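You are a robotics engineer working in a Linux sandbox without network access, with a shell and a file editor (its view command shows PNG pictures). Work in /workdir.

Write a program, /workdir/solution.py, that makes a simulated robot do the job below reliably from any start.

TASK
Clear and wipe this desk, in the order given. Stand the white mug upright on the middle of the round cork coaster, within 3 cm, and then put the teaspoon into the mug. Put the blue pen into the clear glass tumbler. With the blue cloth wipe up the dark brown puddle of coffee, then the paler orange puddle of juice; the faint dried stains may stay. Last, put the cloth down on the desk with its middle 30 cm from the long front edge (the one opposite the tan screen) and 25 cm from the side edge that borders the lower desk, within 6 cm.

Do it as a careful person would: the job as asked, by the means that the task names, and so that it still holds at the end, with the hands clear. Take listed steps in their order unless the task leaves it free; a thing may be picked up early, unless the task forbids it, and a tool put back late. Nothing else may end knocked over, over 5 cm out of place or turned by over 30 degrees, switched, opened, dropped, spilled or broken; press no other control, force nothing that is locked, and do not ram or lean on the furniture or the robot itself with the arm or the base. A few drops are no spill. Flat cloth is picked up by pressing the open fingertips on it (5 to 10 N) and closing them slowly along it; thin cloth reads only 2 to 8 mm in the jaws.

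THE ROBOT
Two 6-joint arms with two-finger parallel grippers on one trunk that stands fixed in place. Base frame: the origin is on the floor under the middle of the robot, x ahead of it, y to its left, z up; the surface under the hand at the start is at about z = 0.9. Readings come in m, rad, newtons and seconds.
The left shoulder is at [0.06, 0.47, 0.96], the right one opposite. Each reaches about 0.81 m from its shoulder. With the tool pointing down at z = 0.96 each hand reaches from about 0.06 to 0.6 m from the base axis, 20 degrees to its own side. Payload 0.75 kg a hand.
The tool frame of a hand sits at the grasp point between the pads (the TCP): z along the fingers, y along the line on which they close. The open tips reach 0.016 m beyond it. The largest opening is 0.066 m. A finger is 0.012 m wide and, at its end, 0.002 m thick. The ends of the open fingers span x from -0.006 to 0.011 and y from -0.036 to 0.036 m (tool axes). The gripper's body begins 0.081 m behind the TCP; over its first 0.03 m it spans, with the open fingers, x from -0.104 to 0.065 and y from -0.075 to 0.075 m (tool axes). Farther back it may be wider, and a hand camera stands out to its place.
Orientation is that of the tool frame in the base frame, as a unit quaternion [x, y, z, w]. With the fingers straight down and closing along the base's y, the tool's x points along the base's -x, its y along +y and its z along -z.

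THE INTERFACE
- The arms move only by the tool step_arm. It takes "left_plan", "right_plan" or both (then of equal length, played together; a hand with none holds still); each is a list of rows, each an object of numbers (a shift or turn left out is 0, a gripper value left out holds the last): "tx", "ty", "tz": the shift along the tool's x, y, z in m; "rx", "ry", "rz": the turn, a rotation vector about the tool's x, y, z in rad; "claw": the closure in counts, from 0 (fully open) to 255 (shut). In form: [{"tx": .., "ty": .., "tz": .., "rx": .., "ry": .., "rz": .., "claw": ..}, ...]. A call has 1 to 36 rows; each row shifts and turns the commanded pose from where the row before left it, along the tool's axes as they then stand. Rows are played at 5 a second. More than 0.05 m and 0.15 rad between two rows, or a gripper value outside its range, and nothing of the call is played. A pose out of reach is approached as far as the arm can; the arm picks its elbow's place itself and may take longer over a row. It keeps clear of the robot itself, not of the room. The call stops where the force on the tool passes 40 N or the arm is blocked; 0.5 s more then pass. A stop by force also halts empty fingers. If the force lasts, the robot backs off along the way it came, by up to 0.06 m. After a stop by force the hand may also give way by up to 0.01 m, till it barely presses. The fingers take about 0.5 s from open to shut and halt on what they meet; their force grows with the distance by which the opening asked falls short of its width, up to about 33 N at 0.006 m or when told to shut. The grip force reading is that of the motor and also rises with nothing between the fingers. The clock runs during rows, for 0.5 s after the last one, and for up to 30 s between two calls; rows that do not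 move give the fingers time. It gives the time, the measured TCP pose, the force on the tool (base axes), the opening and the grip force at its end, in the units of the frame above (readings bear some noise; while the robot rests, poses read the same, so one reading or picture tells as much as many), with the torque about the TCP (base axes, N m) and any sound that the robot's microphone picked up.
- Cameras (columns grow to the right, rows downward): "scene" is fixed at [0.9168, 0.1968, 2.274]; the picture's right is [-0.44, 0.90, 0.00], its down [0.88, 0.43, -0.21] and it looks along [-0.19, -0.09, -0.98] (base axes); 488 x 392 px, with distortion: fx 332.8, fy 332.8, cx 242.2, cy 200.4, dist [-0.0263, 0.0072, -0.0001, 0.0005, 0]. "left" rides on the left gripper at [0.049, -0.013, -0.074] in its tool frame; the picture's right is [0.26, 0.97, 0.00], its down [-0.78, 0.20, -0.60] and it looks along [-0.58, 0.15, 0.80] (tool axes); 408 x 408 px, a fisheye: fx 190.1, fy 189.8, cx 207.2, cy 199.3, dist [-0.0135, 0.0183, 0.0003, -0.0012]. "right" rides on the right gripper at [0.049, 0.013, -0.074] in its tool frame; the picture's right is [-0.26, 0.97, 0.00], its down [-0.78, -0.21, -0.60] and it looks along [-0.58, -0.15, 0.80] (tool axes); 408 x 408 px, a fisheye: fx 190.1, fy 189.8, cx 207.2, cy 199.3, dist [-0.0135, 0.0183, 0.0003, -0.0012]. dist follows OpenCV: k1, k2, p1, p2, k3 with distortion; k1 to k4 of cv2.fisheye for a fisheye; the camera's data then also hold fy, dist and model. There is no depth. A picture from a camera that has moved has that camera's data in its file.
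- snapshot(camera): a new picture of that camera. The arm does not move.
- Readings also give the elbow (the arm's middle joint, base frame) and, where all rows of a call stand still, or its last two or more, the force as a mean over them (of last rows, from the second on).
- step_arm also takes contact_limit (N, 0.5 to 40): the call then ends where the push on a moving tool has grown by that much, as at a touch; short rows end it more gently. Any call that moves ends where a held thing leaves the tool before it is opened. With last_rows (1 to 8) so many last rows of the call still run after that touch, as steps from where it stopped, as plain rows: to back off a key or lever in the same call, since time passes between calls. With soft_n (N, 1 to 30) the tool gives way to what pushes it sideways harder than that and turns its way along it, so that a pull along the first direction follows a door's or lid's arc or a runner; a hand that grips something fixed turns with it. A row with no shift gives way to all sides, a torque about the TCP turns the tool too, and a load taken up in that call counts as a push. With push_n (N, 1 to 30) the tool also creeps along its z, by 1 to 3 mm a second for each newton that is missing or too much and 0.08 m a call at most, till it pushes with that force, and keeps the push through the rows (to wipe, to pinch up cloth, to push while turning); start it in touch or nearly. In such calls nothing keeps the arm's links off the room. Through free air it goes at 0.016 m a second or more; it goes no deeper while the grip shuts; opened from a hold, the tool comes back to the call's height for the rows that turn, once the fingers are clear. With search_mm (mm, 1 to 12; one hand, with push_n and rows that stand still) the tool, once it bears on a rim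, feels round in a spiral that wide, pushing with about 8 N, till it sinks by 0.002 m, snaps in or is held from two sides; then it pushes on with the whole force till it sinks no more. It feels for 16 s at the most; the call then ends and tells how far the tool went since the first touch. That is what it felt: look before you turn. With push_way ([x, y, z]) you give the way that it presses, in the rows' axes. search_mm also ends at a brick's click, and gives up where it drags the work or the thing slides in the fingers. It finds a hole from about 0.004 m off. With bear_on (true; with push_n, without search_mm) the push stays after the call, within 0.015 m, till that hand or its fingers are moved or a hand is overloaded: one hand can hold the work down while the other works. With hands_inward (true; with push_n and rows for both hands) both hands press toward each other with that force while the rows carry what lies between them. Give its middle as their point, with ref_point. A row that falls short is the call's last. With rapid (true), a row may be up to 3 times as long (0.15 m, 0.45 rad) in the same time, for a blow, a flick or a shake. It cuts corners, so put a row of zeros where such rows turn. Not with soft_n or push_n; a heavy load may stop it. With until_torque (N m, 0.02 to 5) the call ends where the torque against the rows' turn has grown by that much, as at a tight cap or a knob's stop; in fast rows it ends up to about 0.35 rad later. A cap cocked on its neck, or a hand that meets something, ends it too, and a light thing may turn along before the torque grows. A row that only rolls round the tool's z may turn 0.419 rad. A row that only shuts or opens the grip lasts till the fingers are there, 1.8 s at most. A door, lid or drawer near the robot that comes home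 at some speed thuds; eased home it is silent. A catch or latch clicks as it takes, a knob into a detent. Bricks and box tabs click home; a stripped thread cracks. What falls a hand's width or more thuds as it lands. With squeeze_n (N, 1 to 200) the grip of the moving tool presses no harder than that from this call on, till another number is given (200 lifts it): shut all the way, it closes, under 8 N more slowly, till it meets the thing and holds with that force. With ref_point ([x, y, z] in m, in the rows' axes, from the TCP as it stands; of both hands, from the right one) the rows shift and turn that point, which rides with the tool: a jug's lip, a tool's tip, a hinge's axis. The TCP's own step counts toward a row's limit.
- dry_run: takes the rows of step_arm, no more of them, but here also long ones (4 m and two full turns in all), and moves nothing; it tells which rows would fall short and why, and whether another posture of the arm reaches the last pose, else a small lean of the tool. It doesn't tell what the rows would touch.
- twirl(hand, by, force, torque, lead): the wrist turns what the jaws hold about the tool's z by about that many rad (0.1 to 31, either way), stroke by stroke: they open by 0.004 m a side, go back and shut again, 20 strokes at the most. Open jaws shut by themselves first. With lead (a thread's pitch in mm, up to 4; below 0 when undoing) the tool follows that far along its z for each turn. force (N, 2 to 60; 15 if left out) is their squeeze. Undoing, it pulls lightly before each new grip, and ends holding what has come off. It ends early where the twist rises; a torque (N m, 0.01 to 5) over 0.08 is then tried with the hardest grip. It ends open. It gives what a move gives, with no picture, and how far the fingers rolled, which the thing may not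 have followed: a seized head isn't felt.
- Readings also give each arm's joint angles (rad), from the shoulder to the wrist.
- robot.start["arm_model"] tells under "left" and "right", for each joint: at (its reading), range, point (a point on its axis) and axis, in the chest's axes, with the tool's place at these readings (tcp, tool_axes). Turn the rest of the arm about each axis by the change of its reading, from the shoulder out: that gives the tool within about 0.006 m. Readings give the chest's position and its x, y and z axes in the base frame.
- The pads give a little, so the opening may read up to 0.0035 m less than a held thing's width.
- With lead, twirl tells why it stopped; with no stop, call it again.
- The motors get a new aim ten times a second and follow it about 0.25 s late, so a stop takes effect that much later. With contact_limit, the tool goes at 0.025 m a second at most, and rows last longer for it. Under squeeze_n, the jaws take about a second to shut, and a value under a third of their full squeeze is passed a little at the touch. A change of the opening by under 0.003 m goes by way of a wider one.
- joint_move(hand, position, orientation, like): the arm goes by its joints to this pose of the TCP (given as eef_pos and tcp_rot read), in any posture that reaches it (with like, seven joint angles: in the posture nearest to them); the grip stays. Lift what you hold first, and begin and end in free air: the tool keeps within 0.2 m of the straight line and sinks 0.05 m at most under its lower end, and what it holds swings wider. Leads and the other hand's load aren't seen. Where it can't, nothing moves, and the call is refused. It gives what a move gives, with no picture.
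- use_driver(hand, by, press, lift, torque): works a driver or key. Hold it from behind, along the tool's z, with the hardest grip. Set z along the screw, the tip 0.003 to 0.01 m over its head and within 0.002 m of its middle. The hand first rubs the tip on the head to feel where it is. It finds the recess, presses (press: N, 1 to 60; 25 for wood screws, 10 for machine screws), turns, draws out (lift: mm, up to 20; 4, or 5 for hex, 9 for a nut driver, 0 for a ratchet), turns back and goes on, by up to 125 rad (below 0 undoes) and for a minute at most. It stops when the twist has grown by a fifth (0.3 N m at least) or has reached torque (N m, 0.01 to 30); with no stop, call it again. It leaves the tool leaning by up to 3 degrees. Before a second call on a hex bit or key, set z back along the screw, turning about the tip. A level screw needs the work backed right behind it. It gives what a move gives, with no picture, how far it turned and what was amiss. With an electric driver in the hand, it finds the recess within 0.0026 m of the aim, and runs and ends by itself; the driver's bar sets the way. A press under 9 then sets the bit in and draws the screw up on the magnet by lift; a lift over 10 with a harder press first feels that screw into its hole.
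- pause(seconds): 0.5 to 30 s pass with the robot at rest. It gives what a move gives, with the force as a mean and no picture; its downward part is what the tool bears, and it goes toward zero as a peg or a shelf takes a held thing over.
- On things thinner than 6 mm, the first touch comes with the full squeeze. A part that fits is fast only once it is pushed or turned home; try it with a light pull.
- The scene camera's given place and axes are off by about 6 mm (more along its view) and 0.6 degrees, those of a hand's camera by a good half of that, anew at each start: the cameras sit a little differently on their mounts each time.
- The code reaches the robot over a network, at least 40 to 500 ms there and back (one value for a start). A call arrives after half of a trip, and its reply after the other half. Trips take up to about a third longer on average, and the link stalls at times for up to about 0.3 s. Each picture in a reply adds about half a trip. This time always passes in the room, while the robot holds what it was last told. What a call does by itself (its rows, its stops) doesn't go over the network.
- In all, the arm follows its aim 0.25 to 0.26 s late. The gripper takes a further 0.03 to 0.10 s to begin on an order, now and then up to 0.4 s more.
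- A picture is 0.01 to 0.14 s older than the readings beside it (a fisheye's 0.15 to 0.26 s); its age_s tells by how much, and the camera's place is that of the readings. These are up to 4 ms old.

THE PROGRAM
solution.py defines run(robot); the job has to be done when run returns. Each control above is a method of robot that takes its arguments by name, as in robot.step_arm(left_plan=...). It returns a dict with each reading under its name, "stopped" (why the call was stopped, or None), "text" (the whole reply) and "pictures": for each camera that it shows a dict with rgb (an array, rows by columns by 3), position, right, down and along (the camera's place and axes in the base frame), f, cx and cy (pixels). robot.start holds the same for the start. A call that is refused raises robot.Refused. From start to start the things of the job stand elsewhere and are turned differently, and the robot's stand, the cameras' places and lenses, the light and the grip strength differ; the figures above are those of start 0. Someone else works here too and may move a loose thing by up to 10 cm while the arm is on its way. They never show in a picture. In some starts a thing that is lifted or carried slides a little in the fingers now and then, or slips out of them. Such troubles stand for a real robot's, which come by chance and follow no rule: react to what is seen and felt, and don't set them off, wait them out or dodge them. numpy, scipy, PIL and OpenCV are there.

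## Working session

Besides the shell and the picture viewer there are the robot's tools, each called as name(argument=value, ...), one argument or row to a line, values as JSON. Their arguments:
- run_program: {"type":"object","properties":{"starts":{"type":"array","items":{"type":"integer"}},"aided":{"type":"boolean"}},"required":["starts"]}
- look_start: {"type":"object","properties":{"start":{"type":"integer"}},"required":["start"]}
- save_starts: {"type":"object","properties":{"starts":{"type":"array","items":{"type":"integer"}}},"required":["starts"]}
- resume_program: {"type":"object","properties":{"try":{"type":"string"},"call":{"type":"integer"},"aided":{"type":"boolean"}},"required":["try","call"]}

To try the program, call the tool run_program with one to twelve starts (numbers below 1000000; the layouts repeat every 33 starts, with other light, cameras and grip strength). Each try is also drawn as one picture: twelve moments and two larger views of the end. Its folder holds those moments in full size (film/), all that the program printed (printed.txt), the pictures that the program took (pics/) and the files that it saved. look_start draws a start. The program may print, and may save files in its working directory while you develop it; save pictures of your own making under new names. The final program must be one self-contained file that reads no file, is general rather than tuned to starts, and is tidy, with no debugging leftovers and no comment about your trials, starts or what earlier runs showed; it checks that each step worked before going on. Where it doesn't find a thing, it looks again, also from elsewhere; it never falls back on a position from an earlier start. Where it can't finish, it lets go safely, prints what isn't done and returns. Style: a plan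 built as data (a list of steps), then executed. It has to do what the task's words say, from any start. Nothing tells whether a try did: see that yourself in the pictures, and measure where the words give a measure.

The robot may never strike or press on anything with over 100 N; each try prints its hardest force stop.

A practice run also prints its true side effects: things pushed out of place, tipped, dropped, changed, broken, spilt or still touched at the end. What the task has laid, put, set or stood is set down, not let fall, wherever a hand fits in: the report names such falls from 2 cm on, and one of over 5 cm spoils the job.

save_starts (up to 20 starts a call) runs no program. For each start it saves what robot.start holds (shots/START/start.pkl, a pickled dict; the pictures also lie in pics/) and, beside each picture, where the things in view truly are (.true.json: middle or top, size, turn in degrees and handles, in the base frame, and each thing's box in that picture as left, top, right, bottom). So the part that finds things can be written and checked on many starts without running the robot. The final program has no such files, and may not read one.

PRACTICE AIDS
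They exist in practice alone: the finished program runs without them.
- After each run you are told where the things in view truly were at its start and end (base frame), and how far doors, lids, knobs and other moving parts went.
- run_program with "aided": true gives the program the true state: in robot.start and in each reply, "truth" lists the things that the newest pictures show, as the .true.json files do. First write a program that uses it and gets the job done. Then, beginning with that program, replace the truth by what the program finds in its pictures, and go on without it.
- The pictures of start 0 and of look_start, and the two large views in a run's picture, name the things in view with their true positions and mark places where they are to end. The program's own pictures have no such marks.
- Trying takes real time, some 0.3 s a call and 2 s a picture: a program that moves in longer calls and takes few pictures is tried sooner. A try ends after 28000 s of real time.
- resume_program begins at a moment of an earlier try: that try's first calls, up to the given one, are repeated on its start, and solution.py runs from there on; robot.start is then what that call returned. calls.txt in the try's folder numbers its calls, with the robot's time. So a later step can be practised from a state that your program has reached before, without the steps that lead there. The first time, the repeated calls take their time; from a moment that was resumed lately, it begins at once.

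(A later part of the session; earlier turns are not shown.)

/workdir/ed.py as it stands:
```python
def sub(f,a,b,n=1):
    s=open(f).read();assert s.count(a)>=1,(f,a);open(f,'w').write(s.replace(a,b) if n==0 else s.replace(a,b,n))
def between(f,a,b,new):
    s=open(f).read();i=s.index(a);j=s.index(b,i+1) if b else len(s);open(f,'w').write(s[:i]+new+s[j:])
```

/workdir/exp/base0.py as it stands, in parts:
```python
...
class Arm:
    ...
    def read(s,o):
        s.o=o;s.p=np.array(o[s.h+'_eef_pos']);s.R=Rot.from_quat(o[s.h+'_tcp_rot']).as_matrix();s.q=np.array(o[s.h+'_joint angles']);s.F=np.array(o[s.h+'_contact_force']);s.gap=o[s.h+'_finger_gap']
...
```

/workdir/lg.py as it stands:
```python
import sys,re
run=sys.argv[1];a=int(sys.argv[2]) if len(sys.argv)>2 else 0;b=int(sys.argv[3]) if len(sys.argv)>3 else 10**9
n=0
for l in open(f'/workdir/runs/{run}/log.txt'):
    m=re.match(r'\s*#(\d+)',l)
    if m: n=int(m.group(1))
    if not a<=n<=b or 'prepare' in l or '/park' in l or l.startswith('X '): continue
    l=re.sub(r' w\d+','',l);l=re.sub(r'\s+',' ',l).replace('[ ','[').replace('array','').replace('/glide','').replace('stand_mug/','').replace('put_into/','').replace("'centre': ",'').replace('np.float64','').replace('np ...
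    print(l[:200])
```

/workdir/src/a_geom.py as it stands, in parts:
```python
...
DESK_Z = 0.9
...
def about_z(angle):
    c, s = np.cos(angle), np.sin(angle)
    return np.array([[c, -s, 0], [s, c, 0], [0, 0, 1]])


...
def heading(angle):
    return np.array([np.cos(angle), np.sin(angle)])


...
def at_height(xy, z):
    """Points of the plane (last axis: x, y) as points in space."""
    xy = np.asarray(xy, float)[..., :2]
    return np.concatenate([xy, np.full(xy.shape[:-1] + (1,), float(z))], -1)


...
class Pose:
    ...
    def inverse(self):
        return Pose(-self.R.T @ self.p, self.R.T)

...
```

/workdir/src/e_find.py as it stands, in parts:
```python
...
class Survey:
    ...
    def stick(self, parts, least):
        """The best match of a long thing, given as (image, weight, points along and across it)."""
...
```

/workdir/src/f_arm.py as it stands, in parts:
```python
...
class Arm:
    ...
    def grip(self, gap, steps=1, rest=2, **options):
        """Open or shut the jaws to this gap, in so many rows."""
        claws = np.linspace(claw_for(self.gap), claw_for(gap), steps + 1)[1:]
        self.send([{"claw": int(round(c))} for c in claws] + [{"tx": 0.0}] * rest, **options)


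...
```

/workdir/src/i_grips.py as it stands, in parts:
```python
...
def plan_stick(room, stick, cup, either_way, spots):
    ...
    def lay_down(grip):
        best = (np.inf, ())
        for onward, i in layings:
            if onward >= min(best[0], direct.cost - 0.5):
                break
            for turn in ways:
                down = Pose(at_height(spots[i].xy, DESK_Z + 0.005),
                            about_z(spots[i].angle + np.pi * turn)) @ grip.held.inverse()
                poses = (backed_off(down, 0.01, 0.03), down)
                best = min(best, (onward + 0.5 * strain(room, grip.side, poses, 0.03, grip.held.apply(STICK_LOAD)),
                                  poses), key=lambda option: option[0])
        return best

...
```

run_program(
  starts=[34,58,73,48,44,45,49,50,51,52,53,55],
  aided=true,
)

```text
start 34: the program ran to its end; ended at 316 s after 146 calls; force stops 3, the hardest at 40 N; side effects: coaster was pushed out of place; picture: runs/016_start34/film.png
truly, at the start (base frame, m): mug middle [0.377, -0.083, 0.947], turned -45.0 degrees; coaster middle [0.53, -0.126, 0.903], turned 25.0 degrees; teaspoon middle [0.48, -0.005, 0.907], turned -140.0 degrees; pen middle [0.649, 0.065, 0.905], turned 76.0 degrees; tumbler middle [0.536, 0.154, 0.946], turned -136.0 degrees; blue microfibre cloth middle [0.372, -0.322, 0.909], its own corners [[0.486, -0.306, 0.903], [0.461, -0.317, 0.925], [0.458, -0.321, 0.928], [0.485, -0.307, 0.901]], 14% lying open; left desk top top [0.891, -0.184, 0.9], turned -135.0 degrees
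truly, at the end (base frame, m): mug middle [0.447, -0.073, 0.953], turned 47.0 degrees; coaster middle [0.444, -0.082, 0.903], turned 23.0 degrees; teaspoon middle [0.418, 0.035, 0.908], turned -126.0 degrees; pen middle [0.649, 0.065, 0.905], turned 76.0 degrees; tumbler middle [0.536, 0.154, 0.946], turned -136.0 degrees; blue microfibre cloth middle [0.372, -0.322, 0.909], its own corners [[0.486, -0.306, 0.903], [0.461, -0.317, 0.925], [0.458, -0.321, 0.928], [0.485, -0.307, 0.901]], 14% lying open; left desk top top [0.891, -0.184, 0.9], turned -135.0 degrees
t90.8 While trying to stand the mug on the coaster: the coaster is not where it was
t198.4 On the way to the mug: the left arm stopped: stopped in row 5 (left hand): the held thing left the tool; the commanded pose is now the measured one
t229.5 While trying to put the teaspoon into the mug: the left arm stopped: stopped in row 4 (left hand): the force on the tool passed its limit at 40 N (the readings are from after the stop); the commanded pose is now the measured one
t233.3 While letting go: the left arm stopped: stopped in row 3 (left hand): the force on the tool passed its limit at 40 N (the readings are from after the stop); the commanded pose is now the measured one
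t267.2 While trying to put the teaspoon into the mug: the left arm stopped: stopped in row 5 (left hand): the force on the tool passed its limit at 40 N (the readings are from after the stop); the commanded pose is now the measured one
t314.5 Not done: put the teaspoon into the mug; put the pen into the tumbler; wipe up the coffee; wipe up the juice; lay the cloth down at its place
end   #146 t314.5 w733

start 58: the program ran to its end; ended at 263 s after 144 calls; force stops 0; side effects: none; picture: runs/016_start58/film.png
truly, at the start (base frame, m): mug middle [0.422, -0.012, 0.947], turned -45.0 degrees; coaster middle [0.638, -0.119, 0.903], turned 56.0 degrees; teaspoon middle [0.482, 0.069, 0.907], turned 124.0 degrees; pen middle [0.692, 0.096, 0.905], turned -125.0 degrees; tumbler middle [0.64, 0.229, 0.946], turned 145.0 degrees; blue microfibre cloth middle [0.443, -0.251, 0.909], its own corners [[0.557, -0.235, 0.903], [0.531, -0.246, 0.925], [0.529, -0.25, 0.928], [0.556, -0.237, 0.901]], 14% lying open; left desk top top [0.962, -0.113, 0.9], turned -135.0 degrees
truly, at the end (base frame, m): mug middle [0.646, -0.13, 0.953], turned -41.0 degrees; coaster middle [0.636, -0.118, 0.903], turned 55.0 degrees; teaspoon middle [0.448, -0.004, 0.907], turned -140.0 degrees; pen middle [0.692, 0.096, 0.905], turned -125.0 degrees; tumbler middle [0.64, 0.229, 0.946], turned 145.0 degrees; blue microfibre cloth middle [0.443, -0.251, 0.909], its own corners [[0.557, -0.235, 0.903], [0.531, -0.246, 0.925], [0.529, -0.25, 0.928], [0.556, -0.237, 0.901]], 14% lying open; left desk top top [0.962, -0.113, 0.9], turned -135.0 degrees
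t262.1 Not done: put the teaspoon into the mug; put the pen into the tumbler; wipe up the coffee; wipe up the juice; lay the cloth down at its place
end   #144 t262.1 w636

start 73: the program ran to its end; ended at 358 s after 185 calls; force stops 0; side effects: none; picture: runs/016_start73/film.png
truly, at the start (base frame, m): mug middle [0.407, -0.205, 0.947], turned -45.0 degrees; coaster middle [0.567, -0.266, 0.903], turned -37.0 degrees; teaspoon middle [0.523, -0.076, 0.907], turned -47.0 degrees; pen middle [0.616, 0.113, 0.905], turned -136.0 degrees; tumbler middle [0.646, 0.045, 0.946], turned -63.0 degrees; blue microfibre cloth middle [0.372, -0.393, 0.909], its own corners [[0.486, -0.376, 0.903], [0.461, -0.388, 0.925], [0.458, -0.391, 0.928], [0.485, -0.378, 0.901]], 14% lying open; left desk top top [0.891, -0.254, 0.9], turned -135.0 degrees
truly, at the end (base frame, m): mug middle [0.579, -0.275, 0.953], turned -37.0 degrees; coaster middle [0.566, -0.266, 0.903], turned -37.0 degrees; teaspoon middle [0.585, -0.278, 0.978], turned 169.0 degrees; pen middle [0.656, 0.034, 0.969], turned -26.0 degrees; tumbler middle [0.646, 0.045, 0.946], turned -63.0 degrees; blue microfibre cloth middle [0.49, -0.376, 0.918], its own corners [[0.478, -0.44, 0.901], [0.508, -0.455, 0.923], [0.509, -0.453, 0.926], [0.472, -0.411, 0.908]], 10% lying open; left desk top top [0.891, -0.254, 0.9], turned -135.0 degrees
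t106.5 While trying to put the teaspoon into the mug: the spoon is not in the hand
t249.7 While trying to wipe up the coffee: the right arm stopped: stopped in row 4 (right hand): the held thing left the tool; the commanded pose is now the measured one
t271.2 While trying to wipe up the coffee: the right arm stopped: stopped in row 4 (right hand): the held thing left the tool; the commanded pose is now the measured one
t357.8 The desk is cleared and wiped.
end   #185 t357.8 w2075

start 48: the program ran to its end; ended at 382 s after 153 calls; force stops 0; side effects: none; picture: runs/016_start48/film.png
truly, at the start (base frame, m): mug middle [0.417, -0.059, 0.947], turned -45.0 degrees; coaster middle [0.591, -0.206, 0.903], turned -2.0 degrees; teaspoon middle [0.491, 0.067, 0.907], turned 68.0 degrees; pen middle [0.614, 0.023, 0.905], turned 91.0 degrees; tumbler middle [0.648, 0.164, 0.946], turned 117.0 degrees; blue microfibre cloth middle [0.372, -0.322, 0.909], its own corners [[0.486, -0.306, 0.903], [0.461, -0.317, 0.925], [0.458, -0.321, 0.928], [0.485, -0.307, 0.901]], 14% lying open; left desk top top [0.891, -0.184, 0.9], turned -135.0 degrees
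truly, at the end (base frame, m): mug middle [0.602, -0.213, 0.953], turned -42.0 degrees; coaster middle [0.592, -0.206, 0.903], turned -3.0 degrees; teaspoon middle [0.59, -0.181, 0.976], turned -113.0 degrees; pen middle [0.655, 0.174, 0.969], turned 61.0 degrees; tumbler middle [0.648, 0.164, 0.946], turned 117.0 degrees; blue microfibre cloth middle [0.47, -0.289, 0.918], its own corners [[0.458, -0.349, 0.901], [0.473, -0.368, 0.917], [0.476, -0.37, 0.921], [0.493, -0.357, 0.901]], 10% lying open; left desk top top [0.891, -0.184, 0.9], turned -135.0 degrees
t380.9 The desk is cleared and wiped.
end   #153 t380.9 w2212

start 44: the program ran to its end; ended at 286 s after 141 calls; force stops 0; side effects: none; picture: runs/016_start44/film.png
truly, at the start (base frame, m): mug middle [0.382, -0.045, 0.947], turned -45.0 degrees; coaster middle [0.498, -0.119, 0.903], turned -152.0 degrees; teaspoon middle [0.463, 0.057, 0.907], turned 179.0 degrees; pen middle [0.547, 0.092, 0.905], turned 132.0 degrees; tumbler middle [0.669, 0.082, 0.946], turned -161.0 degrees; blue microfibre cloth middle [0.372, -0.322, 0.909], its own corners [[0.486, -0.306, 0.903], [0.461, -0.317, 0.925], [0.458, -0.321, 0.928], [0.485, -0.307, 0.901]], 14% lying open; left desk top top [0.891, -0.184, 0.9], turned -135.0 degrees
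truly, at the end (base frame, m): mug middle [0.51, -0.124, 0.953], turned -42.0 degrees; coaster middle [0.499, -0.117, 0.903], turned -152.0 degrees; teaspoon middle [0.464, 0.012, 0.907], turned -151.0 degrees; pen middle [0.547, 0.092, 0.905], turned 132.0 degrees; tumbler middle [0.669, 0.082, 0.946], turned -161.0 degrees; blue microfibre cloth middle [0.372, -0.322, 0.909], its own corners [[0.486, -0.306, 0.903], [0.461, -0.317, 0.925], [0.458, -0.321, 0.928], [0.485, -0.307, 0.901]], 14% lying open; left desk top top [0.891, -0.184, 0.9], turned -135.0 degrees
t157.9 While trying to put the teaspoon into the mug: the spoon is not in the hand
t283.9 Not done: put the teaspoon into the mug; put the pen into the tumbler; wipe up the coffee; wipe up the juice; lay the cloth down at its place
end   #141 t283.9 w619

start 45: the program ran to its end; ended at 343 s after 157 calls; force stops 0; side effects: none; picture: runs/016_start45/film.png
truly, at the start (base frame, m): mug middle [0.372, -0.065, 0.947], turned -45.0 degrees; coaster middle [0.516, -0.193, 0.903], turned -73.0 degrees; teaspoon middle [0.531, -0.057, 0.907], turned -42.0 degrees; pen middle [0.552, 0.066, 0.905], turned 173.0 degrees; tumbler middle [0.667, 0.127, 0.946], turned 64.0 degrees; blue microfibre cloth middle [0.372, -0.322, 0.909], its own corners [[0.486, -0.306, 0.903], [0.461, -0.317, 0.925], [0.458, -0.321, 0.928], [0.485, -0.307, 0.901]], 14% lying open; left desk top top [0.891, -0.184, 0.9], turned -135.0 degrees
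truly, at the end (base frame, m): mug middle [0.532, -0.182, 0.953], turned 10.0 degrees; coaster middle [0.515, -0.193, 0.903], turned -74.0 degrees; teaspoon middle [0.538, -0.19, 0.978], turned 170.0 degrees; pen middle [0.657, 0.134, 0.969], turned 138.0 degrees; tumbler middle [0.667, 0.127, 0.946], turned 64.0 degrees; blue microfibre cloth middle [0.373, -0.324, 0.917], its own corners [[0.453, -0.336, 0.901], [0.457, -0.322, 0.915], [0.456, -0.322, 0.918], [0.435, -0.332, 0.901]], 11% lying open; left desk top top [0.891, -0.184, 0.9], turned -135.0 degrees
t342.4 Not done: wipe up the coffee; wipe up the juice; lay the cloth down at its place
end   #157 t342.4 w2283

start 49: the program ran to its end; ended at 297 s after 139 calls; force stops 0; side effects: none; picture: runs/016_start49/film.png
truly, at the start (base frame, m): mug middle [0.461, -0.158, 0.947], turned -45.0 degrees; coaster middle [0.629, -0.102, 0.903], turned -76.0 degrees; teaspoon middle [0.36, -0.025, 0.907], turned 62.0 degrees; pen middle [0.53, 0.092, 0.905], turned 142.0 degrees; tumbler middle [0.648, 0.171, 0.946], turned -120.0 degrees; blue microfibre cloth middle [0.372, -0.322, 0.909], its own corners [[0.486, -0.306, 0.903], [0.461, -0.317, 0.925], [0.458, -0.321, 0.928], [0.485, -0.307, 0.901]], 14% lying open; left desk top top [0.891, -0.184, 0.9], turned -135.0 degrees
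truly, at the end (base frame, m): mug middle [0.644, -0.112, 0.953], turned -43.0 degrees; coaster middle [0.628, -0.101, 0.903], turned -76.0 degrees; teaspoon middle [0.638, -0.078, 0.978], turned -109.0 degrees; pen middle [0.637, 0.179, 0.969], turned 128.0 degrees; tumbler middle [0.648, 0.171, 0.946], turned -120.0 degrees; blue microfibre cloth middle [0.488, -0.277, 0.919], its own corners [[0.561, -0.294, 0.901], [0.575, -0.276, 0.92], [0.574, -0.274, 0.923], [0.547, -0.256, 0.902]], 10% lying open; left desk top top [0.891, -0.184, 0.9], turned -135.0 degrees
t191.3 While trying to put the pen into the tumbler: the left arm stopped: out of reach
t296.2 The desk is cleared and wiped.
end   #139 t296.2 w1732

start 50: the program ran to its end; ended at 262 s after 139 calls; force stops 0; side effects: none; picture: runs/016_start50/film.png
truly, at the start (base frame, m): mug middle [0.397, -0.042, 0.947], turned -45.0 degrees; coaster middle [0.528, -0.124, 0.903], turned -113.0 degrees; teaspoon middle [0.534, 0.035, 0.907], turned 130.0 degrees; pen middle [0.53, 0.111, 0.905], turned 131.0 degrees; tumbler middle [0.632, 0.147, 0.946], turned 92.0 degrees; blue microfibre cloth middle [0.372, -0.322, 0.909], its own corners [[0.486, -0.306, 0.903], [0.461, -0.317, 0.925], [0.458, -0.321, 0.928], [0.485, -0.307, 0.901]], 14% lying open; left desk top top [0.891, -0.184, 0.9], turned -135.0 degrees
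truly, at the end (base frame, m): mug middle [0.541, -0.129, 0.953], turned -42.0 degrees; coaster middle [0.528, -0.124, 0.903], turned -113.0 degrees; teaspoon middle [0.462, 0.012, 0.907], turned -180.0 degrees; pen middle [0.53, 0.111, 0.905], turned 131.0 degrees; tumbler middle [0.632, 0.147, 0.946], turned 92.0 degrees; blue microfibre cloth middle [0.372, -0.322, 0.909], its own corners [[0.486, -0.306, 0.903], [0.461, -0.317, 0.925], [0.458, -0.321, 0.928], [0.485, -0.307, 0.901]], 14% lying open; left desk top top [0.891, -0.184, 0.9], turned -135.0 degrees
t154.7 While trying to put the teaspoon into the mug: the spoon is not in the hand
t180.9 While trying to put the teaspoon into the mug: the left arm stopped: stopped in row 9 (left hand): the held thing left the tool; the commanded pose is now the measured one
t260.4 Not done: put the teaspoon into the mug; put the pen into the tumbler; wipe up the coffee; wipe up the juice; lay the cloth down at its place
end   #139 t260.4 w576

start 51: the program ran to its end; ended at 381 s after 183 calls; force stops 0; side effects: none; picture: runs/016_start51/film.png
truly, at the start (base frame, m): mug middle [0.429, 0.012, 0.947], turned -45.0 degrees; coaster middle [0.564, -0.182, 0.903], turned 167.0 degrees; teaspoon middle [0.506, 0.044, 0.907], turned -38.0 degrees; pen middle [0.581, 0.081, 0.905], turned 161.0 degrees; tumbler middle [0.706, 0.202, 0.946], turned -179.0 degrees; blue microfibre cloth middle [0.408, -0.287, 0.909], its own corners [[0.521, -0.27, 0.903], [0.496, -0.282, 0.925], [0.494, -0.285, 0.928], [0.52, -0.272, 0.901]], 14% lying open; left desk top top [0.926, -0.148, 0.9], turned -135.0 degrees
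truly, at the end (base frame, m): mug middle [0.571, -0.171, 0.953], turned 20.0 degrees; coaster middle [0.566, -0.182, 0.903], turned 167.0 degrees; teaspoon middle [0.573, -0.16, 0.979], turned -139.0 degrees; pen middle [0.701, 0.204, 0.983], turned -123.0 degrees; tumbler middle [0.706, 0.202, 0.946], turned -179.0 degrees; blue microfibre cloth middle [0.408, -0.29, 0.917], its own corners [[0.482, -0.312, 0.903], [0.491, -0.292, 0.915], [0.489, -0.293, 0.917], [0.475, -0.309, 0.902]], 11% lying open; left desk top top [0.926, -0.148, 0.9], turned -135.0 degrees
t380.5 Not done: wipe up the coffee; wipe up the juice; lay the cloth down at its place
end   #183 t380.5 w2318

start 52: the program ran to its end; ended at 276 s after 148 calls; force stops 0; side effects: none; picture: runs/016_start52/film.png
truly, at the start (base frame, m): mug middle [0.366, -0.056, 0.947], turned -45.0 degrees; coaster middle [0.564, -0.163, 0.903], turned -122.0 degrees; teaspoon middle [0.477, -0.006, 0.907], turned 118.0 degrees; pen middle [0.585, 0.063, 0.905], turned -32.0 degrees; tumbler middle [0.682, 0.098, 0.946], turned -104.0 degrees; blue microfibre cloth middle [0.372, -0.322, 0.909], its own corners [[0.486, -0.306, 0.903], [0.461, -0.317, 0.925], [0.458, -0.321, 0.928], [0.485, -0.307, 0.901]], 14% lying open; left desk top top [0.891, -0.184, 0.9], turned -135.0 degrees
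truly, at the end (base frame, m): mug middle [0.577, -0.162, 0.953], turned -35.0 degrees; coaster middle [0.565, -0.163, 0.903], turned -122.0 degrees; teaspoon middle [0.46, 0.006, 0.907], turned -160.0 degrees; pen middle [0.585, 0.063, 0.905], turned -32.0 degrees; tumbler middle [0.682, 0.098, 0.946], turned -104.0 degrees; blue microfibre cloth middle [0.372, -0.322, 0.909], its own corners [[0.486, -0.306, 0.903], [0.461, -0.317, 0.925], [0.458, -0.321, 0.928], [0.485, -0.307, 0.901]], 14% lying open; left desk top top [0.891, -0.184, 0.9], turned -135.0 degrees
t274.6 Not done: put the teaspoon into the mug; put the pen into the tumbler; wipe up the coffee; wipe up the juice; lay the cloth down at its place
end   #148 t274.6 w670

start 53: the program ran to its end; ended at 196 s after 85 calls; force stops 0; side effects: none; picture: runs/016_start53/film.png
truly, at the start (base frame, m): mug middle [0.446, -0.139, 0.947], turned -45.0 degrees; coaster middle [0.658, -0.07, 0.903], turned 115.0 degrees; teaspoon middle [0.453, 0.014, 0.907], turned -45.0 degrees; pen middle [0.505, 0.023, 0.905], turned -51.0 degrees; tumbler middle [0.607, 0.124, 0.946], turned -172.0 degrees; blue microfibre cloth middle [0.372, -0.322, 0.909], its own corners [[0.486, -0.306, 0.903], [0.461, -0.317, 0.925], [0.458, -0.321, 0.928], [0.485, -0.307, 0.901]], 14% lying open; left desk top top [0.891, -0.184, 0.9], turned -135.0 degrees
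truly, at the end (base frame, m): mug middle [0.716, -0.033, 0.953], turned 4.0 degrees; coaster middle [0.683, -0.053, 0.903], turned 116.0 degrees; teaspoon middle [0.453, 0.014, 0.907], turned -45.0 degrees; pen middle [0.505, 0.023, 0.905], turned -51.0 degrees; tumbler middle [0.607, 0.124, 0.946], turned -172.0 degrees; blue microfibre cloth middle [0.372, -0.322, 0.909], its own corners [[0.486, -0.306, 0.903], [0.461, -0.317, 0.925], [0.458, -0.321, 0.928], [0.485, -0.307, 0.901]], 14% lying open; left desk top top [0.891, -0.184, 0.9], turned -135.0 degrees
t118.7 While trying to stand the mug on the coaster: the fingers did not get over the mug's rim
t140.1 While trying to stand the mug on the coaster: the fingers did not get over the mug's rim
t161.2 While trying to stand the mug on the coaster: the fingers did not get over the mug's rim
t182.2 While trying to stand the mug on the coaster: the fingers did not get over the mug's rim
t193.9 Not done: stand the mug on the coaster; put the teaspoon into the mug; put the pen into the tumbler; wipe up the coffee; wipe up the juice; lay the cloth down at its place
end   #85 t193.9 w483

start 55: the program ran to its end; ended at 388 s after 191 calls; force stops 10, the hardest at 40 N; side effects: none; picture: runs/016_start55/film.png
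truly, at the start (base frame, m): mug middle [0.397, -0.028, 0.947], turned -45.0 degrees; coaster middle [0.573, -0.127, 0.903], turned -98.0 degrees; teaspoon middle [0.453, 0.014, 0.907], turned -45.0 degrees; pen middle [0.5, 0.08, 0.905], turned -72.0 degrees; tumbler middle [0.651, 0.045, 0.946], turned -63.0 degrees; blue microfibre cloth middle [0.372, -0.322, 0.909], its own corners [[0.486, -0.306, 0.903], [0.461, -0.317, 0.925], [0.458, -0.321, 0.928], [0.485, -0.307, 0.901]], 14% lying open; left desk top top [0.891, -0.184, 0.9], turned -135.0 degrees
truly, at the end (base frame, m): mug middle [0.594, -0.134, 0.953], turned -28.0 degrees; coaster middle [0.574, -0.123, 0.903], turned -96.0 degrees; teaspoon middle [0.559, -0.108, 0.979], turned -33.0 degrees; pen middle [0.544, 0.117, 0.906], turned -93.0 degrees; tumbler middle [0.651, 0.045, 0.946], turned -63.0 degrees; blue microfibre cloth middle [0.372, -0.322, 0.909], its own corners [[0.486, -0.306, 0.903], [0.461, -0.317, 0.925], [0.458, -0.321, 0.928], [0.485, -0.307, 0.901]], 14% lying open; left desk top top [0.891, -0.184, 0.9], turned -135.0 degrees
the held thing left the tool; the commanded pose is now the measured one
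t249.9 While trying to put the pen into the tumbler: the left arm stopped: stopped in row 4 (left hand): the force on the tool passed its limit at 40 N (the readings are from after the stop); the commanded pose is now the measured one
t253.5 While letting go: the left arm stopped: stopped in row 4 (left hand): the force on the tool passed its limit at 40 N (the readings are from after the stop); the commanded pose is now the measured one
t255.7 While letting go: the left arm stopped: stopped in row 3 (left hand): the force on the tool passed its limit at 40 N (the readings are from after the stop); the commanded pose is now the measured one
t258.1 While letting go: the left arm stopped: stopped in row 4 (left hand): the force on the tool passed its limit at 40 N (the readings are from after the stop); the commanded pose is now the measured one
t260.5 While letting go: the left arm stopped: stopped in row 4 (left hand): the force on the tool passed its limit at 40 N (the readings are from after the stop); the commanded pose is now the measured one
t317.1 While trying to put the pen into the tumbler: the left arm stopped: stopped in row 3 (left hand): the force on the tool passed its limit at 40 N (the readings are from after the stop); the commanded pose is now the measured one
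t321.2 While letting go: the left arm stopped: stopped in row 4 (left hand): the force on the tool passed its limit at 40 N (the readings are from after the stop); the commanded pose is now the measured one
t323.6 While letting go: the left arm stopped: stopped in row 4 (left hand): the force on the tool passed its limit at 40 N (the readings are from after the stop); the commanded pose is now the measured one
t325.9 While letting go: the left arm stopped: stopped in row 4 (left hand): the force on the tool passed its limit at 40 N (the readings are from after the stop); the commanded pose is now the measured one
t328.2 While letting go: the left arm stopped: stopped in row 3 (left hand): the force on the tool passed its limit at 40 N (the readings are from after the stop); the commanded pose is now the measured one
t374.7 On the way to the tumbler: the left arm stopped: stopped in row 14 (left hand): the held thing left the tool; the commanded pose is now the measured one
t386.2 Not done: put the pen into the tumbler; wipe up the coffee; wipe up the juice; lay the cloth down at its place
end   #191 t386.2 w892
```

```bash
cd /workdir && for s in 58 44 50 52; do echo == $s; python lg.py 016_start$s | grep -E "PLAN|PRINT|CHANGE|GLANCE" | cut -c1-190 | tail -n +4; done
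```

```text
== 58
 GLANCE hand ['coaster'] {'coaster': (([-3, -2]), 0.87, 0.0)} true [2 3] 
PLAN spoon relay left cost 1.18 tilt 25 [0.74 0.63 1.17 0.1 0.91 -0.24] -> [1.01 0.85 0.77 -0.38 1.3 1.08] cpu 1.0 
 GLANCE hand ['spoon'] {'spoon': (([-2, 8]), (0.7), 2.09)} true [-9 18] 
PLAN spoon relay right cost 0.89 tilt 25 [1.02 0.73 0.99 -0.39 1.21 1.12] -> [0.91 0.62 1.18 -0.11 0.91 0.26] cpu 0.9 
 GLANCE hand ['spoon'] {'spoon': (([-3, -3]), (0.84), 3.13)} true [2 2] 
PLAN spoon relay right cost 0.76 tilt 25 [0.91 0.63 1.16 -0.13 0.92 0.3 ] -> [0.91 0.62 1.18 -0.11 0.91 0.26] cpu 0.9 
 GLANCE hand ['spoon'] {'spoon': (([-3, -7]), (0.74), -2.46)} true [1 -1] 
PLAN spoon relay right cost 0.76 tilt 25 [0.91 0.61 1.21 -0.12 0.9 0.29] -> [0.91 0.62 1.18 -0.11 0.91 0.26] cpu 1.0 
 GLANCE hand ['spoon'] {'spoon': (([0, -4]), (0.82), -2.46)} true [3 3] 
PLAN spoon relay right cost 0.76 tilt 25 [0.91 0.63 1.17 -0.13 0.92 0.3 ] -> [0.91 0.62 1.18 -0.11 0.91 0.26] cpu 0.9 
 GLANCE hand ['spoon'] {'spoon': (([0, -5]), (0.8), -2.44)} true [3 3] 
PRINT Not done: put the teaspoon into the mug; put the pen into the tumbler; wipe up the coffee; wipe up the juice; lay the cloth down at its place 
== 44
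 GLANCE hand ['coaster'] {'coaster': (([0, 0]), (0.63), 0.0)} true [3 -4] 
PLAN spoon relay left cost 1.31 tilt 25 [0.91 0.65 1.13 -0.39 1.12 1.07] -> [0.98 0.79 0.88 -0.38 1.24 1.06] cpu 1.4 
 GLANCE hand ['spoon'] {'spoon': (([-2, -3]), (0.77), 3.09)} true [-2 -1] 
PLAN spoon relay left cost 1.27 tilt 25 [1. 0.75 0.97 -0.39 1.21 -2.03] -> [0.99 0.77 0.92 -0.39 1.22 -2.06] cpu 1.5 
 GLANCE hand ['spoon'] {'spoon': (([4, -6]), (0.81), -3.09)} true [6 -2] 
PRINT While trying to put the teaspoon into the mug: the spoon is not in the hand 
PLAN spoon relay left cost 1.31 tilt 25 [0.99 0.77 0.93 -0.4 1.25 -1.98] -> [0.99 0.77 0.92 -0.39 1.22 -2.06] cpu 1.3 
 GLANCE hand ['spoon'] {'spoon': (([4, -5]), (0.8), -3.03)} true [4 -1] 
PLAN spoon relay left cost 1.30 tilt 25 [0.99 0.77 0.92 -0.39 1.23 -2.04] -> [0.99 0.77 0.92 -0.39 1.22 -2.06] cpu 1.5 
 GLANCE hand ['spoon'] {'spoon': (([5, -5]), (0.82), -3.08)} true [7 -2] 
PLAN spoon relay left cost 1.43 tilt 25 [0.95 0.73 0.99 -0.33 1.12 0.86] -> [0.98 0.79 0.88 -0.38 1.24 1.06] cpu 1.3 
 GLANCE hand ['spoon'] {'spoon': (([1, -3]), (0.82), 3.14)} true [5 -1] 
PRINT Not done: put the teaspoon into the mug; put the pen into the tumbler; wipe up the coffee; wipe up the juice; lay the cloth down at its place 
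== 50
 GLANCE hand ['coaster'] {'coaster': (([-1, 0]), 0.99, 0.0)} true [3 -3] 
PLAN spoon relay left cost 3.07 tilt 38 [0.76 0.62 1.26 -0.1 0.6 0.15] -> [0.95 0.85 0.84 -0.6 1.1 1.14] cpu 1.4 
 GLANCE hand ['spoon'] {'spoon': (([4, -7]), (0.71), 2.22)} true [5 -6] 
PLAN spoon relay left cost 1.66 tilt 38 [0.91 0.76 1.02 -0.53 0.9 0.94] -> [0.95 0.85 0.84 -0.6 1.1 1.14] cpu 1.5 
 GLANCE hand ['spoon'] {'spoon': (([1, -7]), (0.75), -3.1)} true [5 -4] 
PRINT While trying to put the teaspoon into the mug: the spoon is not in the hand 
PLAN spoon relay left cost 1.36 tilt 25 [1.01 0.72 1. -0.39 1.2 1.11] -> [0.98 0.79 0.87 -0.38 1.24 1.06] cpu 1.2 
 GLANCE hand ['spoon'] {'spoon': (([-1, -6]), (0.67), 3.12)} true [2 -4] 
PRINT While trying to put the teaspoon into the mug: the left arm stopped: stopped in row 9 (left hand): the held thing left the tool; the commanded pose is now the measured one 
PLAN spoon relay left cost 1.39 tilt 25 [1.01 0.75 0.95 -0.39 1.22 1.11] -> [0.98 0.79 0.87 -0.38 1.24 1.06] cpu 1.5 
 GLANCE hand ['spoon'] {'spoon': (([2, -6]), (0.71), -3.05)} true [3 -4] 
PLAN spoon relay left cost 1.36 tilt 25 [0.98 0.76 0.94 -0.38 1.21 1.07] -> [0.98 0.79 0.87 -0.38 1.24 1.06] cpu 1.5 
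 GLANCE hand ['spoon'] {'spoon': (([2, -10]), (0.72), 3.12)} true [5 -5] 
PRINT Not done: put the teaspoon into the mug; put the pen into the tumbler; wipe up the coffee; wipe up the juice; lay the cloth down at its place 
== 52
 GLANCE hand ['coaster'] {'coaster': (([1, 1]), (0.67), 0.0)} true [2 -1] 
PLAN spoon relay left cost 1.27 tilt 25 [0.82 0.76 0.94 0.12 1.02 -0.28] -> [0.97 0.81 0.83 -0.38 1.26 1.05] cpu 1.2 
 GLANCE hand ['spoon'] {'spoon': (([7, -7]), (0.7), 2.02)} true [3 -1] 
PLAN spoon relay right cost 1.43 tilt 38 [1.05 0.81 0.93 -0.63 1.11 1.23] -> [1. 0.66 1.2 -0.54 0.8 0.94] cpu 1.3 
 GLANCE hand ['spoon'] {'spoon': (([0, 1]), (0.75), -3.1)} true [2 0] 
PLAN spoon relay right cost 1.29 tilt 25 [0.95 0.79 0.88 -0.27 1.12 0.67] -> [0.95 0.78 0.9 -0.27 1.11 0.68] cpu 1.2 
 GLANCE hand ['spoon'] {'spoon': (([1, -3]), (0.73), -2.81)} true [3 -1] 
PLAN spoon relay right cost 1.26 tilt 25 [0.95 0.78 0.9 -0.26 1.11 0.66] -> [0.95 0.78 0.9 -0.27 1.11 0.68] cpu 1.4 
 GLANCE hand ['spoon'] {'spoon': (([1, -2]), (0.74), -2.79)} true [4 0] 
PLAN spoon relay right cost 1.32 tilt 25 [0.95 0.8 0.86 -0.27 1.13 0.69] -> [0.95 0.78 0.9 -0.27 1.11 0.68] cpu 1.4 
 GLANCE hand ['spoon'] {'spoon': (([0, -3]), (0.73), -2.79)} true [3 -1] 
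PRINT Not done: put the teaspoon into the mug; put the pen into the tumbler; wipe up the coffee; wipe up the juice; lay the cloth down at its place 
```

```bash
cd /workdir && python - <<'EOF'
exec(open('ed.py').read())
sub('src/i_grips.py','''        best = (np.inf, ())
        for onward, i in layings:''','''        best, reverse = (np.inf, ()), (grip.grasp @ grip.held).R[:2, 0] @ heading(stick.angle) < 0
        for onward, i in layings:''')
sub('src/i_grips.py','''            for turn in ways:
                down = Pose(at_height(spots[i].xy, DESK_Z + 0.005),
                            about_z(spots[i].angle + np.pi * turn)) @ grip.held.inverse()''','''            for way in ways:
                down = Pose(at_height(spots[i].xy, DESK_Z + 0.005),
                            about_z(spots[i].angle + np.pi * (way + reverse))) @ grip.held.inverse()''')
EOF
python lg.py 016_start34 30 75 | cut -c1-210
```

```text
miss 0.001417831328528115 12 
MAP mug [-1 0](0.46) coaster [-1 2](0.65) spoon [0 5](0.86) pen [-2 4](0.88) tumbler [-1 3](0.76) cloth [-2 -2](1.00) coffee @[0.191 0.11 ] juice @[0.059 0.061] 
MAP mug [0 2](0.46) coaster [-1 2](0.64) spoon [0 5](0.86) pen [-2 5](0.88) tumbler [-1 3](0.77) cloth [-2 -2](1.00) coffee @[0.191 0.11 ] juice @[0.059 0.061] 
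PLAN mug insert right cost 0.28 tilt 25 [1.04 0.28 1.52 -0.13 0.92 0.31] -> [0.69 0.51 1.14 0.04 1.06 -0.15] cpu 0.6 
 #34 t72.3 reach_for/travel right p [0.329 -0.046 1.045] err [-2 2 -4] F [-7.4 -14.5 -4.8] gap 0.0403 
 GLANCE hand ['mug'] {'mug': (([-2, -1]), (0.62), -0.7)} true [0 -2] 
 #36 t75.0 stand_mug right p [0.341 -0.038 0.986] err [2 0 4] F [0.9 2.4 6.8] gap 0.0403 
 #37 t77.2 take right grip (0.0, 4) p [0.342 -0.039 0.983] gap 0.0046 
 #38 t78.2 take right p [0.337 -0.039 1.004] err [-2 -1 5] F [0.9 0.6 -8.7] gap 0.0093 
 held mug off [-3 4 -19] {[0.371, -0.077, 0.949], 'yaw': -42.0, 'tilt': 9, 'foot_top_z': [0.892, 1.006]} 
 #39 t80.9 bring_to/approach/carry right p [0.443 -0.074 1.005] err [-2 0 5] F [-14.1 -12.9 -6.6] gap 0.0035 
 held mug off [6 5 -15] {[0.486, -0.111, 0.955], 'yaw': -30.0, 'tilt': 3, 'foot_top_z': [0.904, 1.005]} 
 GLANCE hand ['coaster'] {'coaster': (([-6, 2]), 0.36, 0.0)} true [11 -2] 
 #41 t83.2 bring_to/approach/carry right p [0.502 -0.092 1.006] err [0 0 6] F [-19. -12.2 -4.6] gap 0.0035 
 held mug off [6 5 -17] {[0.545, -0.129, 0.954], 'yaw': -29.0, 'tilt': 4, 'foot_top_z': [0.904, 1.004]} 
 GLANCE hand ['coaster'] {'coaster': (([52, -21]), 0.57, 0.0)} true [67 -24] 
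 GLANCE scene ['coaster'] {'coaster': (([65, -22]), (0.55), 0.0)} true [67 -24] 
 #44 t86.2 bring_to/approach/carry right p [0.505 -0.094 1.005] err [3 -3 5] F [-18.3 -13.3 -3.5] gap 0.0035 
 held mug off [5 5 -16] {[0.557, -0.121, 0.954], 'yaw': -15.0, 'tilt': 4, 'foot_top_z': [0.903, 1.005]} 
 GLANCE hand ['coaster'] {'coaster': (([26, 5]), (0.53), 0.0)} true [21 6] 
 GLANCE scene ['coaster'] {'coaster': (([21, 8]), (0.52), 0.0)} true [21 6] 
 #47 t87.6 bring_to/withdraw right p [0.505 -0.094 1.008] err [0 0 -9] F [-20.1 -13.9 -9.2] gap 0.0035 
 held mug off [4 5 -17] {[0.555, -0.121, 0.956], 'yaw': -16.0, 'tilt': 4, 'foot_top_z': [0.905, 1.008]} 
 #48 t88.7 bring_to/approach/carry right p [0.505 -0.094 1.009] err [0 0 -3] F [18. 14.3 -1. ] gap 0.0035 
 held mug off [4 5 -17] {[0.555, -0.12, 0.957], 'yaw': -15.0, 'tilt': 4, 'foot_top_z': [0.906, 1.008]} 
 GLANCE hand ['coaster'] {'coaster': (([-6, 4]), (0.53), 0.0)} true [-6 1] 
 #50 t90.8 bring_to/approach/carry right p [0.551 -0.124 1.007] err [-2 3 -5] F [-24.1 -12.9 -9. ] gap 0.0035 
 held mug off [3 4 -17] {[0.601, -0.151, 0.955], 'yaw': -15.0, 'tilt': 4, 'foot_top_z': [0.904, 1.006]} 
 GLANCE hand ['coaster'] {'coaster': (([33, -24]), (0.55), 0.0)} true [33 -27] 
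 GLANCE scene ['coaster'] {'coaster': (([32, -24]), (0.52), 0.0)} true [33 -27] 
PRINT While trying to stand the mug on the coaster: the coaster is not where it was 
 #53 t95.3 come_to_rest/recover/set_down/carry right p [0.342 -0.04 1.004] err [3 -1 5] F [-6.3 -15.7 -3.8] gap 0.0036 
 held mug off [8 5 -15] {[0.388, -0.076, 0.954], 'yaw': -29.0, 'tilt': 3, 'foot_top_z': [0.904, 1.005]} 
 #54 t96.4 come_to_rest/recover/set_down/lower right p [0.339 -0.036 1. ] err [0 3 6] F [-0.3 2.4 11.6] gap 0.0041 
 held mug off [9 3 -11] {[0.386, -0.074, 0.954], 'yaw': -30.0, 'tilt': 5, 'foot_top_z': [0.9, 1.007]} 
 #55 t98.0 come_to_rest/recover/set_down/lower/touch right p [0.337 -0.032 0.996] err [-3 6 14] F [2.6 6.4 23. ] gap 0.0049 
 held mug off [9 1 -7] {[0.384, -0.072, 0.954], 'yaw': -31.0, 'tilt': 8, 'foot_top_z': [0.897, 1.01]} 
 #57 t101.1 come_to_rest/recover/set_down/let_go right grip (0.04, 4) p [0.336 -0.036 0.98 ] gap 0.0398 
 #58 t103.1 come_to_rest/recover/set_down/let_go/withdraw right p [0.326 -0.044 1.042] err [-1 1 -5] F [1.4 0.7 -7.9] gap 0.0398 
 #59 t105.1 come_to_rest/recover/set_down/let_go/withdraw right p [0.318 -0.052 1.098] err [0 0 -1] F [1.4 2.3 -7.8] gap 0.0398 
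MAP mug [-5 2](0.59) coaster [-1 2](0.50) spoon [1 4](0.83) pen [-2 4](0.88) tumbler [-1 3](0.77) cloth [-2 -2](1.00) coffee @[0.191 0.11 ] juice @[0.059 0.061] 
PLAN mug insert right cost 0.89 tilt 15 [1.03 0.41 1.29 -0.09 1.2 0.36] -> [0.73 0.44 1.21 0.25 1.42 -1.33] cpu 2.5 
 #62 t115.5 reach_for/travel right p [0.338 -0.038 1.041] err [2 0 -10] F [-9.2 -17.3 -6.4] gap 0.0398 
 GLANCE hand ['mug'] {'mug': (([-3, 1]), (0.36), -0.87)} true [5 -2] 
 #64 t117.9 stand_mug right p [0.342 -0.032 0.975] err [1 0 -7] F [1.8 2.5 6.2] gap 0.0398 
 #65 t120.5 take right grip (0.0, 4) p [0.342 -0.033 0.973] gap 0.0057 
 #66 t122.2 take right p [0.341 -0.031 1.001] err [0 1 3] F [1.5 2.3 -12.5] gap 0.0052 
 held mug off [5 5 9] {[0.382, -0.068, 0.975], 'yaw': -28.0, 'tilt': 6, 'foot_top_z': [0.923, 1.027]} 
 #67 t128.0 bring_to/approach/carry right p [0.398 -0.105 1. ] err [0 -1 0] F [0.8 0.9 4. ] gap 0.0052 
 held mug off [-4 2 8] {[0.444, -0.078, 0.973], 'yaw': 48.0, 'tilt': 5, 'foot_top_z': [0.921, 1.025]} 
 GLANCE hand ['coaster'] {'coaster': (([0, 1]), 0.39, 0.0)} true [0 2] 
 #69 t129.2 lower right p [0.398 -0.105 0.998] err [0 -1 -2] F [-12.3 -10.3 -5.9] gap 0.0052 
 held mug off [-4 3 8] {[0.444, -0.078, 0.971], 'yaw': 47.0, 'tilt': 5, 'foot_top_z': [0.919, 1.022]} 
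 #70 t130.8 lower/touch right p [0.401 -0.103 0.987] err [2 1 0] F [1.6 1.4 3.8] gap 0.0052 
 held mug off [-4 3 8] {[0.447, -0.076, 0.961], 'yaw': 47.0, 'tilt': 5, 'foot_top_z': [0.909, 1.013]} 
 #71 t131.7 lower/touch right p [0.4 -0.104 0.983] err [1 0 -2] F [3.7 3.4 2.9] gap 0.0052 
 held mug off [-4 3 8] {[0.446, -0.077, 0.956], 'yaw': 47.0, 'tilt': 5, 'foot_top_z': [0.905, 1.008]} 
 #72 t132.5 lower/touch right p [0.4 -0.104 0.982] err [2 0 1] F [4.6 4. 7.9] gap 0.0052 
 held mug off [-3 3 8] {[0.447, -0.076, 0.956], 'yaw': 47.0, 'tilt': 5, 'foot_top_z': [0.904, 1.008]} 
 #73 t133.3 lower/touch right p [0.4 -0.103 0.981] err [2 1 2] F [8.6 6.9 12.2] gap 0.0053 
 held mug off [-3 3 10] {[0.447, -0.075, 0.956], 'yaw': 47.0, 'tilt': 5, 'foot_top_z': [0.904, 1.008]} 
 #74 t134.3 lower/touch right p [0.4 -0.102 0.98 ] err [2 2 4] F [8.5 8.3 14.8] gap 0.0053 
 held mug off [-3 3 10] {[0.447, -0.075, 0.956], 'yaw': 47.0, 'tilt': 4, 'foot_top_z': [0.904, 1.008]} 
```

```bash
cd /workdir && python lg.py 016_start53 30 68 | cut -c1-210
```

```text
miss 0.0017193130743344276 12 
MAP mug [3 -4](0.18) coaster [1 1](0.59) spoon [-1 0](0.77) pen [3 -2](0.56) tumbler [1 0](0.68) cloth [-1 4](1.00) coffee @[0.187 0.11 ] juice @[0.059 0.06 ] 
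MAP mug [3 -4](0.18) coaster [1 1](0.59) spoon [-2 2](0.78) pen [3 -2](0.55) tumbler [0 0](0.68) cloth [0 3](1.00) coffee @[0.187 0.11 ] juice @[0.059 0.06 ] 
PLAN mug insert right cost 1.90 tilt 56 [1.01 0.25 1.82 -1.23 0.64 1.63] -> [0.61 0.78 0.89 0.3 0.52 -0.62] cpu 1.1 
 #34 t78.3 reach_for/travel right p [0.407 -0.099 1.036] err [1 0 -2] F [0.8 0.4 5.6] gap 0.0398 
 GLANCE hand ['mug'] {'mug': (([2, 3]), (0.32), 0.0)} true [-3 4] 
 #36 t81.0 stand_mug right p [0.432 -0.093 0.992] err [2 0 11] F [-5.9 -3.7 12.6] gap 0.0401 
 #37 t83.2 take right grip (0.0, 4) p [0.434 -0.093 0.993] gap 0.0118 
 #38 t86.0 take right p [0.431 -0.093 1.006] err [1 0 0] F [3.5 0.9 -11.7] gap 0.0067 
 held mug off [16 7 -5] {[0.465, -0.136, 0.966], 'yaw': -34.0, 'tilt': 12, 'foot_top_z': [0.905, 1.027]} 
 #39 t89.2 bring_to/approach/carry right p [0.57 -0.059 1. ] err [1 -2 -7] F [-17.3 -10.5 -3.7] gap 0.0066 
 held mug off [12 17 -4] {[0.623, -0.077, 0.962], 'yaw': -2.0, 'tilt': 12, 'foot_top_z': [0.902, 1.022]} 
 GLANCE hand ['coaster'] {} true [-1 -1] 
 GLANCE scene ['coaster'] {'coaster': (([-1, 0]), (0.43), 0.0)} true [-1 -1] 
 #42 t92.2 bring_to/approach/carry right p [0.628 -0.043 1.007] err [1 -2 0] F [-24.4 -15.6 -6. ] gap 0.0055 
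 held mug off [14 18 -10] {[0.683, -0.06, 0.962], 'yaw': -2.0, 'tilt': 11, 'foot_top_z': [0.902, 1.021]} 
 GLANCE hand ['coaster'] {'coaster': (([5, -1]), 0.11, 0.0)} true [2 0] 
 #44 t93.7 lower right p [0.629 -0.041 1.006] err [0 -1 6] F [-20.2 -12.2 0.4] gap 0.0054 
 held mug off [15 18 -9] {[0.686, -0.057, 0.962], 'yaw': -1.0, 'tilt': 12, 'foot_top_z': [0.902, 1.023]} 
 #45 t95.5 lower/touch right p [0.634 -0.038 1.005] err [3 0 17] F [-4.8 -1.5 7.7] gap 0.0054 
 held mug off [14 16 -9] {[0.69, -0.056, 0.962], 'yaw': -2.0, 'tilt': 12, 'foot_top_z': [0.902, 1.022]} 
 #46 t96.4 lower/touch right p [0.635 -0.038 1.005] err [3 0 20] F [-1.4 0. 10.2] gap 0.0054 
 held mug off [14 16 -9] {[0.691, -0.055, 0.962], 'yaw': -2.0, 'tilt': 12, 'foot_top_z': [0.903, 1.022]} 
 #48 t100.7 let_go right grip (0.04, 4) p [0.634 -0.037 1.005] gap 0.0407 
 #49 t102.9 let_go/withdraw right p [0.616 -0.054 1.053] err [0 1 -8] F [21.6 14.7 1. ] gap 0.0407 
 #50 t104.9 let_go/withdraw right p [0.598 -0.072 1.097] err [0 1 -2] F [20.3 14.2 3.1] gap 0.0407 
MAP mug [0 4](0.27) coaster [1 3](0.38) spoon [-1 0](0.78) pen [3 -2](0.55) tumbler [0 0](0.68) cloth [-1 4](1.00) coffee @[0.187 0.11 ] juice @[0.059 0.06 ] 
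PLAN mug insert right cost 4.21 tilt 56 [0.59 0.93 0.64 0.4 0.65 2.66] -> [0.58 0.78 0.91 0.49 0.54 2.3 ] cpu 0.1 
 #53 t116.0 reach_for/travel right p [0.632 -0.044 1.029] err [1 0 -9] F [-22. -14.6 -4.5] gap 0.0407 
 GLANCE hand ['mug'] {'mug': (([5, -1]), (0.37), 0.09)} true [0 -4] 
 #55 t118.7 stand_mug right p [0.649 -0.026 1. ] err [3 -1 19] F [-18.4 -13.5 6.6] gap 0.0407 
PRINT While trying to stand the mug on the coaster: the fingers did not get over the mug's rim 
 #56 t120.7 come_to_rest/recover/let_go right grip (0.0407, 4) p [0.65 -0.026 1. ] gap 0.0411 
 #57 t122.9 come_to_rest/recover/let_go/withdraw right p [0.635 -0.045 1.05 ] err [2 0 -7] F [25.9 16.8 1.5] gap 0.0404 
 #58 t124.9 come_to_rest/recover/let_go/withdraw right p [0.618 -0.064 1.092] err [0 0 -3] F [18.6 12.3 2.2] gap 0.0404 
MAP mug [3 -1](0.29) coaster [1 2](0.38) spoon [-1 0](0.78) pen [3 -2](0.55) tumbler [1 0](0.68) cloth [-1 4](1.00) coffee @[0.187 0.11 ] juice @[0.059 0.06 ] 
PLAN mug insert right cost 4.65 tilt 56 [0.58 0.94 0.61 0.4 0.67 2.65] -> [0.58 0.79 0.9 0.49 0.55 2.3 ] cpu 0.1 
 #61 t137.3 reach_for/travel right p [0.634 -0.046 1.023] err [-2 2 -15] F [-22.6 -15. -4.1] gap 0.0404 
 GLANCE hand ['mug'] {'mug': (([2, 3]), (0.38), 0.09)} true [-3 1] 
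 #63 t140.1 stand_mug right p [0.652 -0.028 1.001] err [1 0 20] F [-20. -13.1 7.1] gap 0.0403 
PRINT While trying to stand the mug on the coaster: the fingers did not get over the mug's rim 
 #64 t142.1 come_to_rest/recover/let_go right grip (0.0403, 4) p [0.652 -0.028 1. ] gap 0.0403 
 #65 t144.3 come_to_rest/recover/let_go/withdraw right p [0.638 -0.05 1.048] err [2 -2 -7] F [21.8 14. 0.5] gap 0.0403 
 #66 t146.3 come_to_rest/recover/let_go/withdraw right p [0.622 -0.069 1.092] err [1 -1 -2] F [15.1 10. -0.1] gap 0.0403 
MAP mug [3 1](0.30) coaster [0 3](0.36) spoon [-1 0](0.78) pen [3 -2](0.55) tumbler [0 0](0.68) cloth [-1 4](1.00) coffee @[0.187 0.11 ] juice @[0.059 0.06 ] 
PLAN mug insert right cost 5.23 tilt 56 [0.58 0.96 0.58 0.39 0.68 2.67] -> [0.58 0.8 0.89 0.48 0.55 2.31] cpu 0.1 
```

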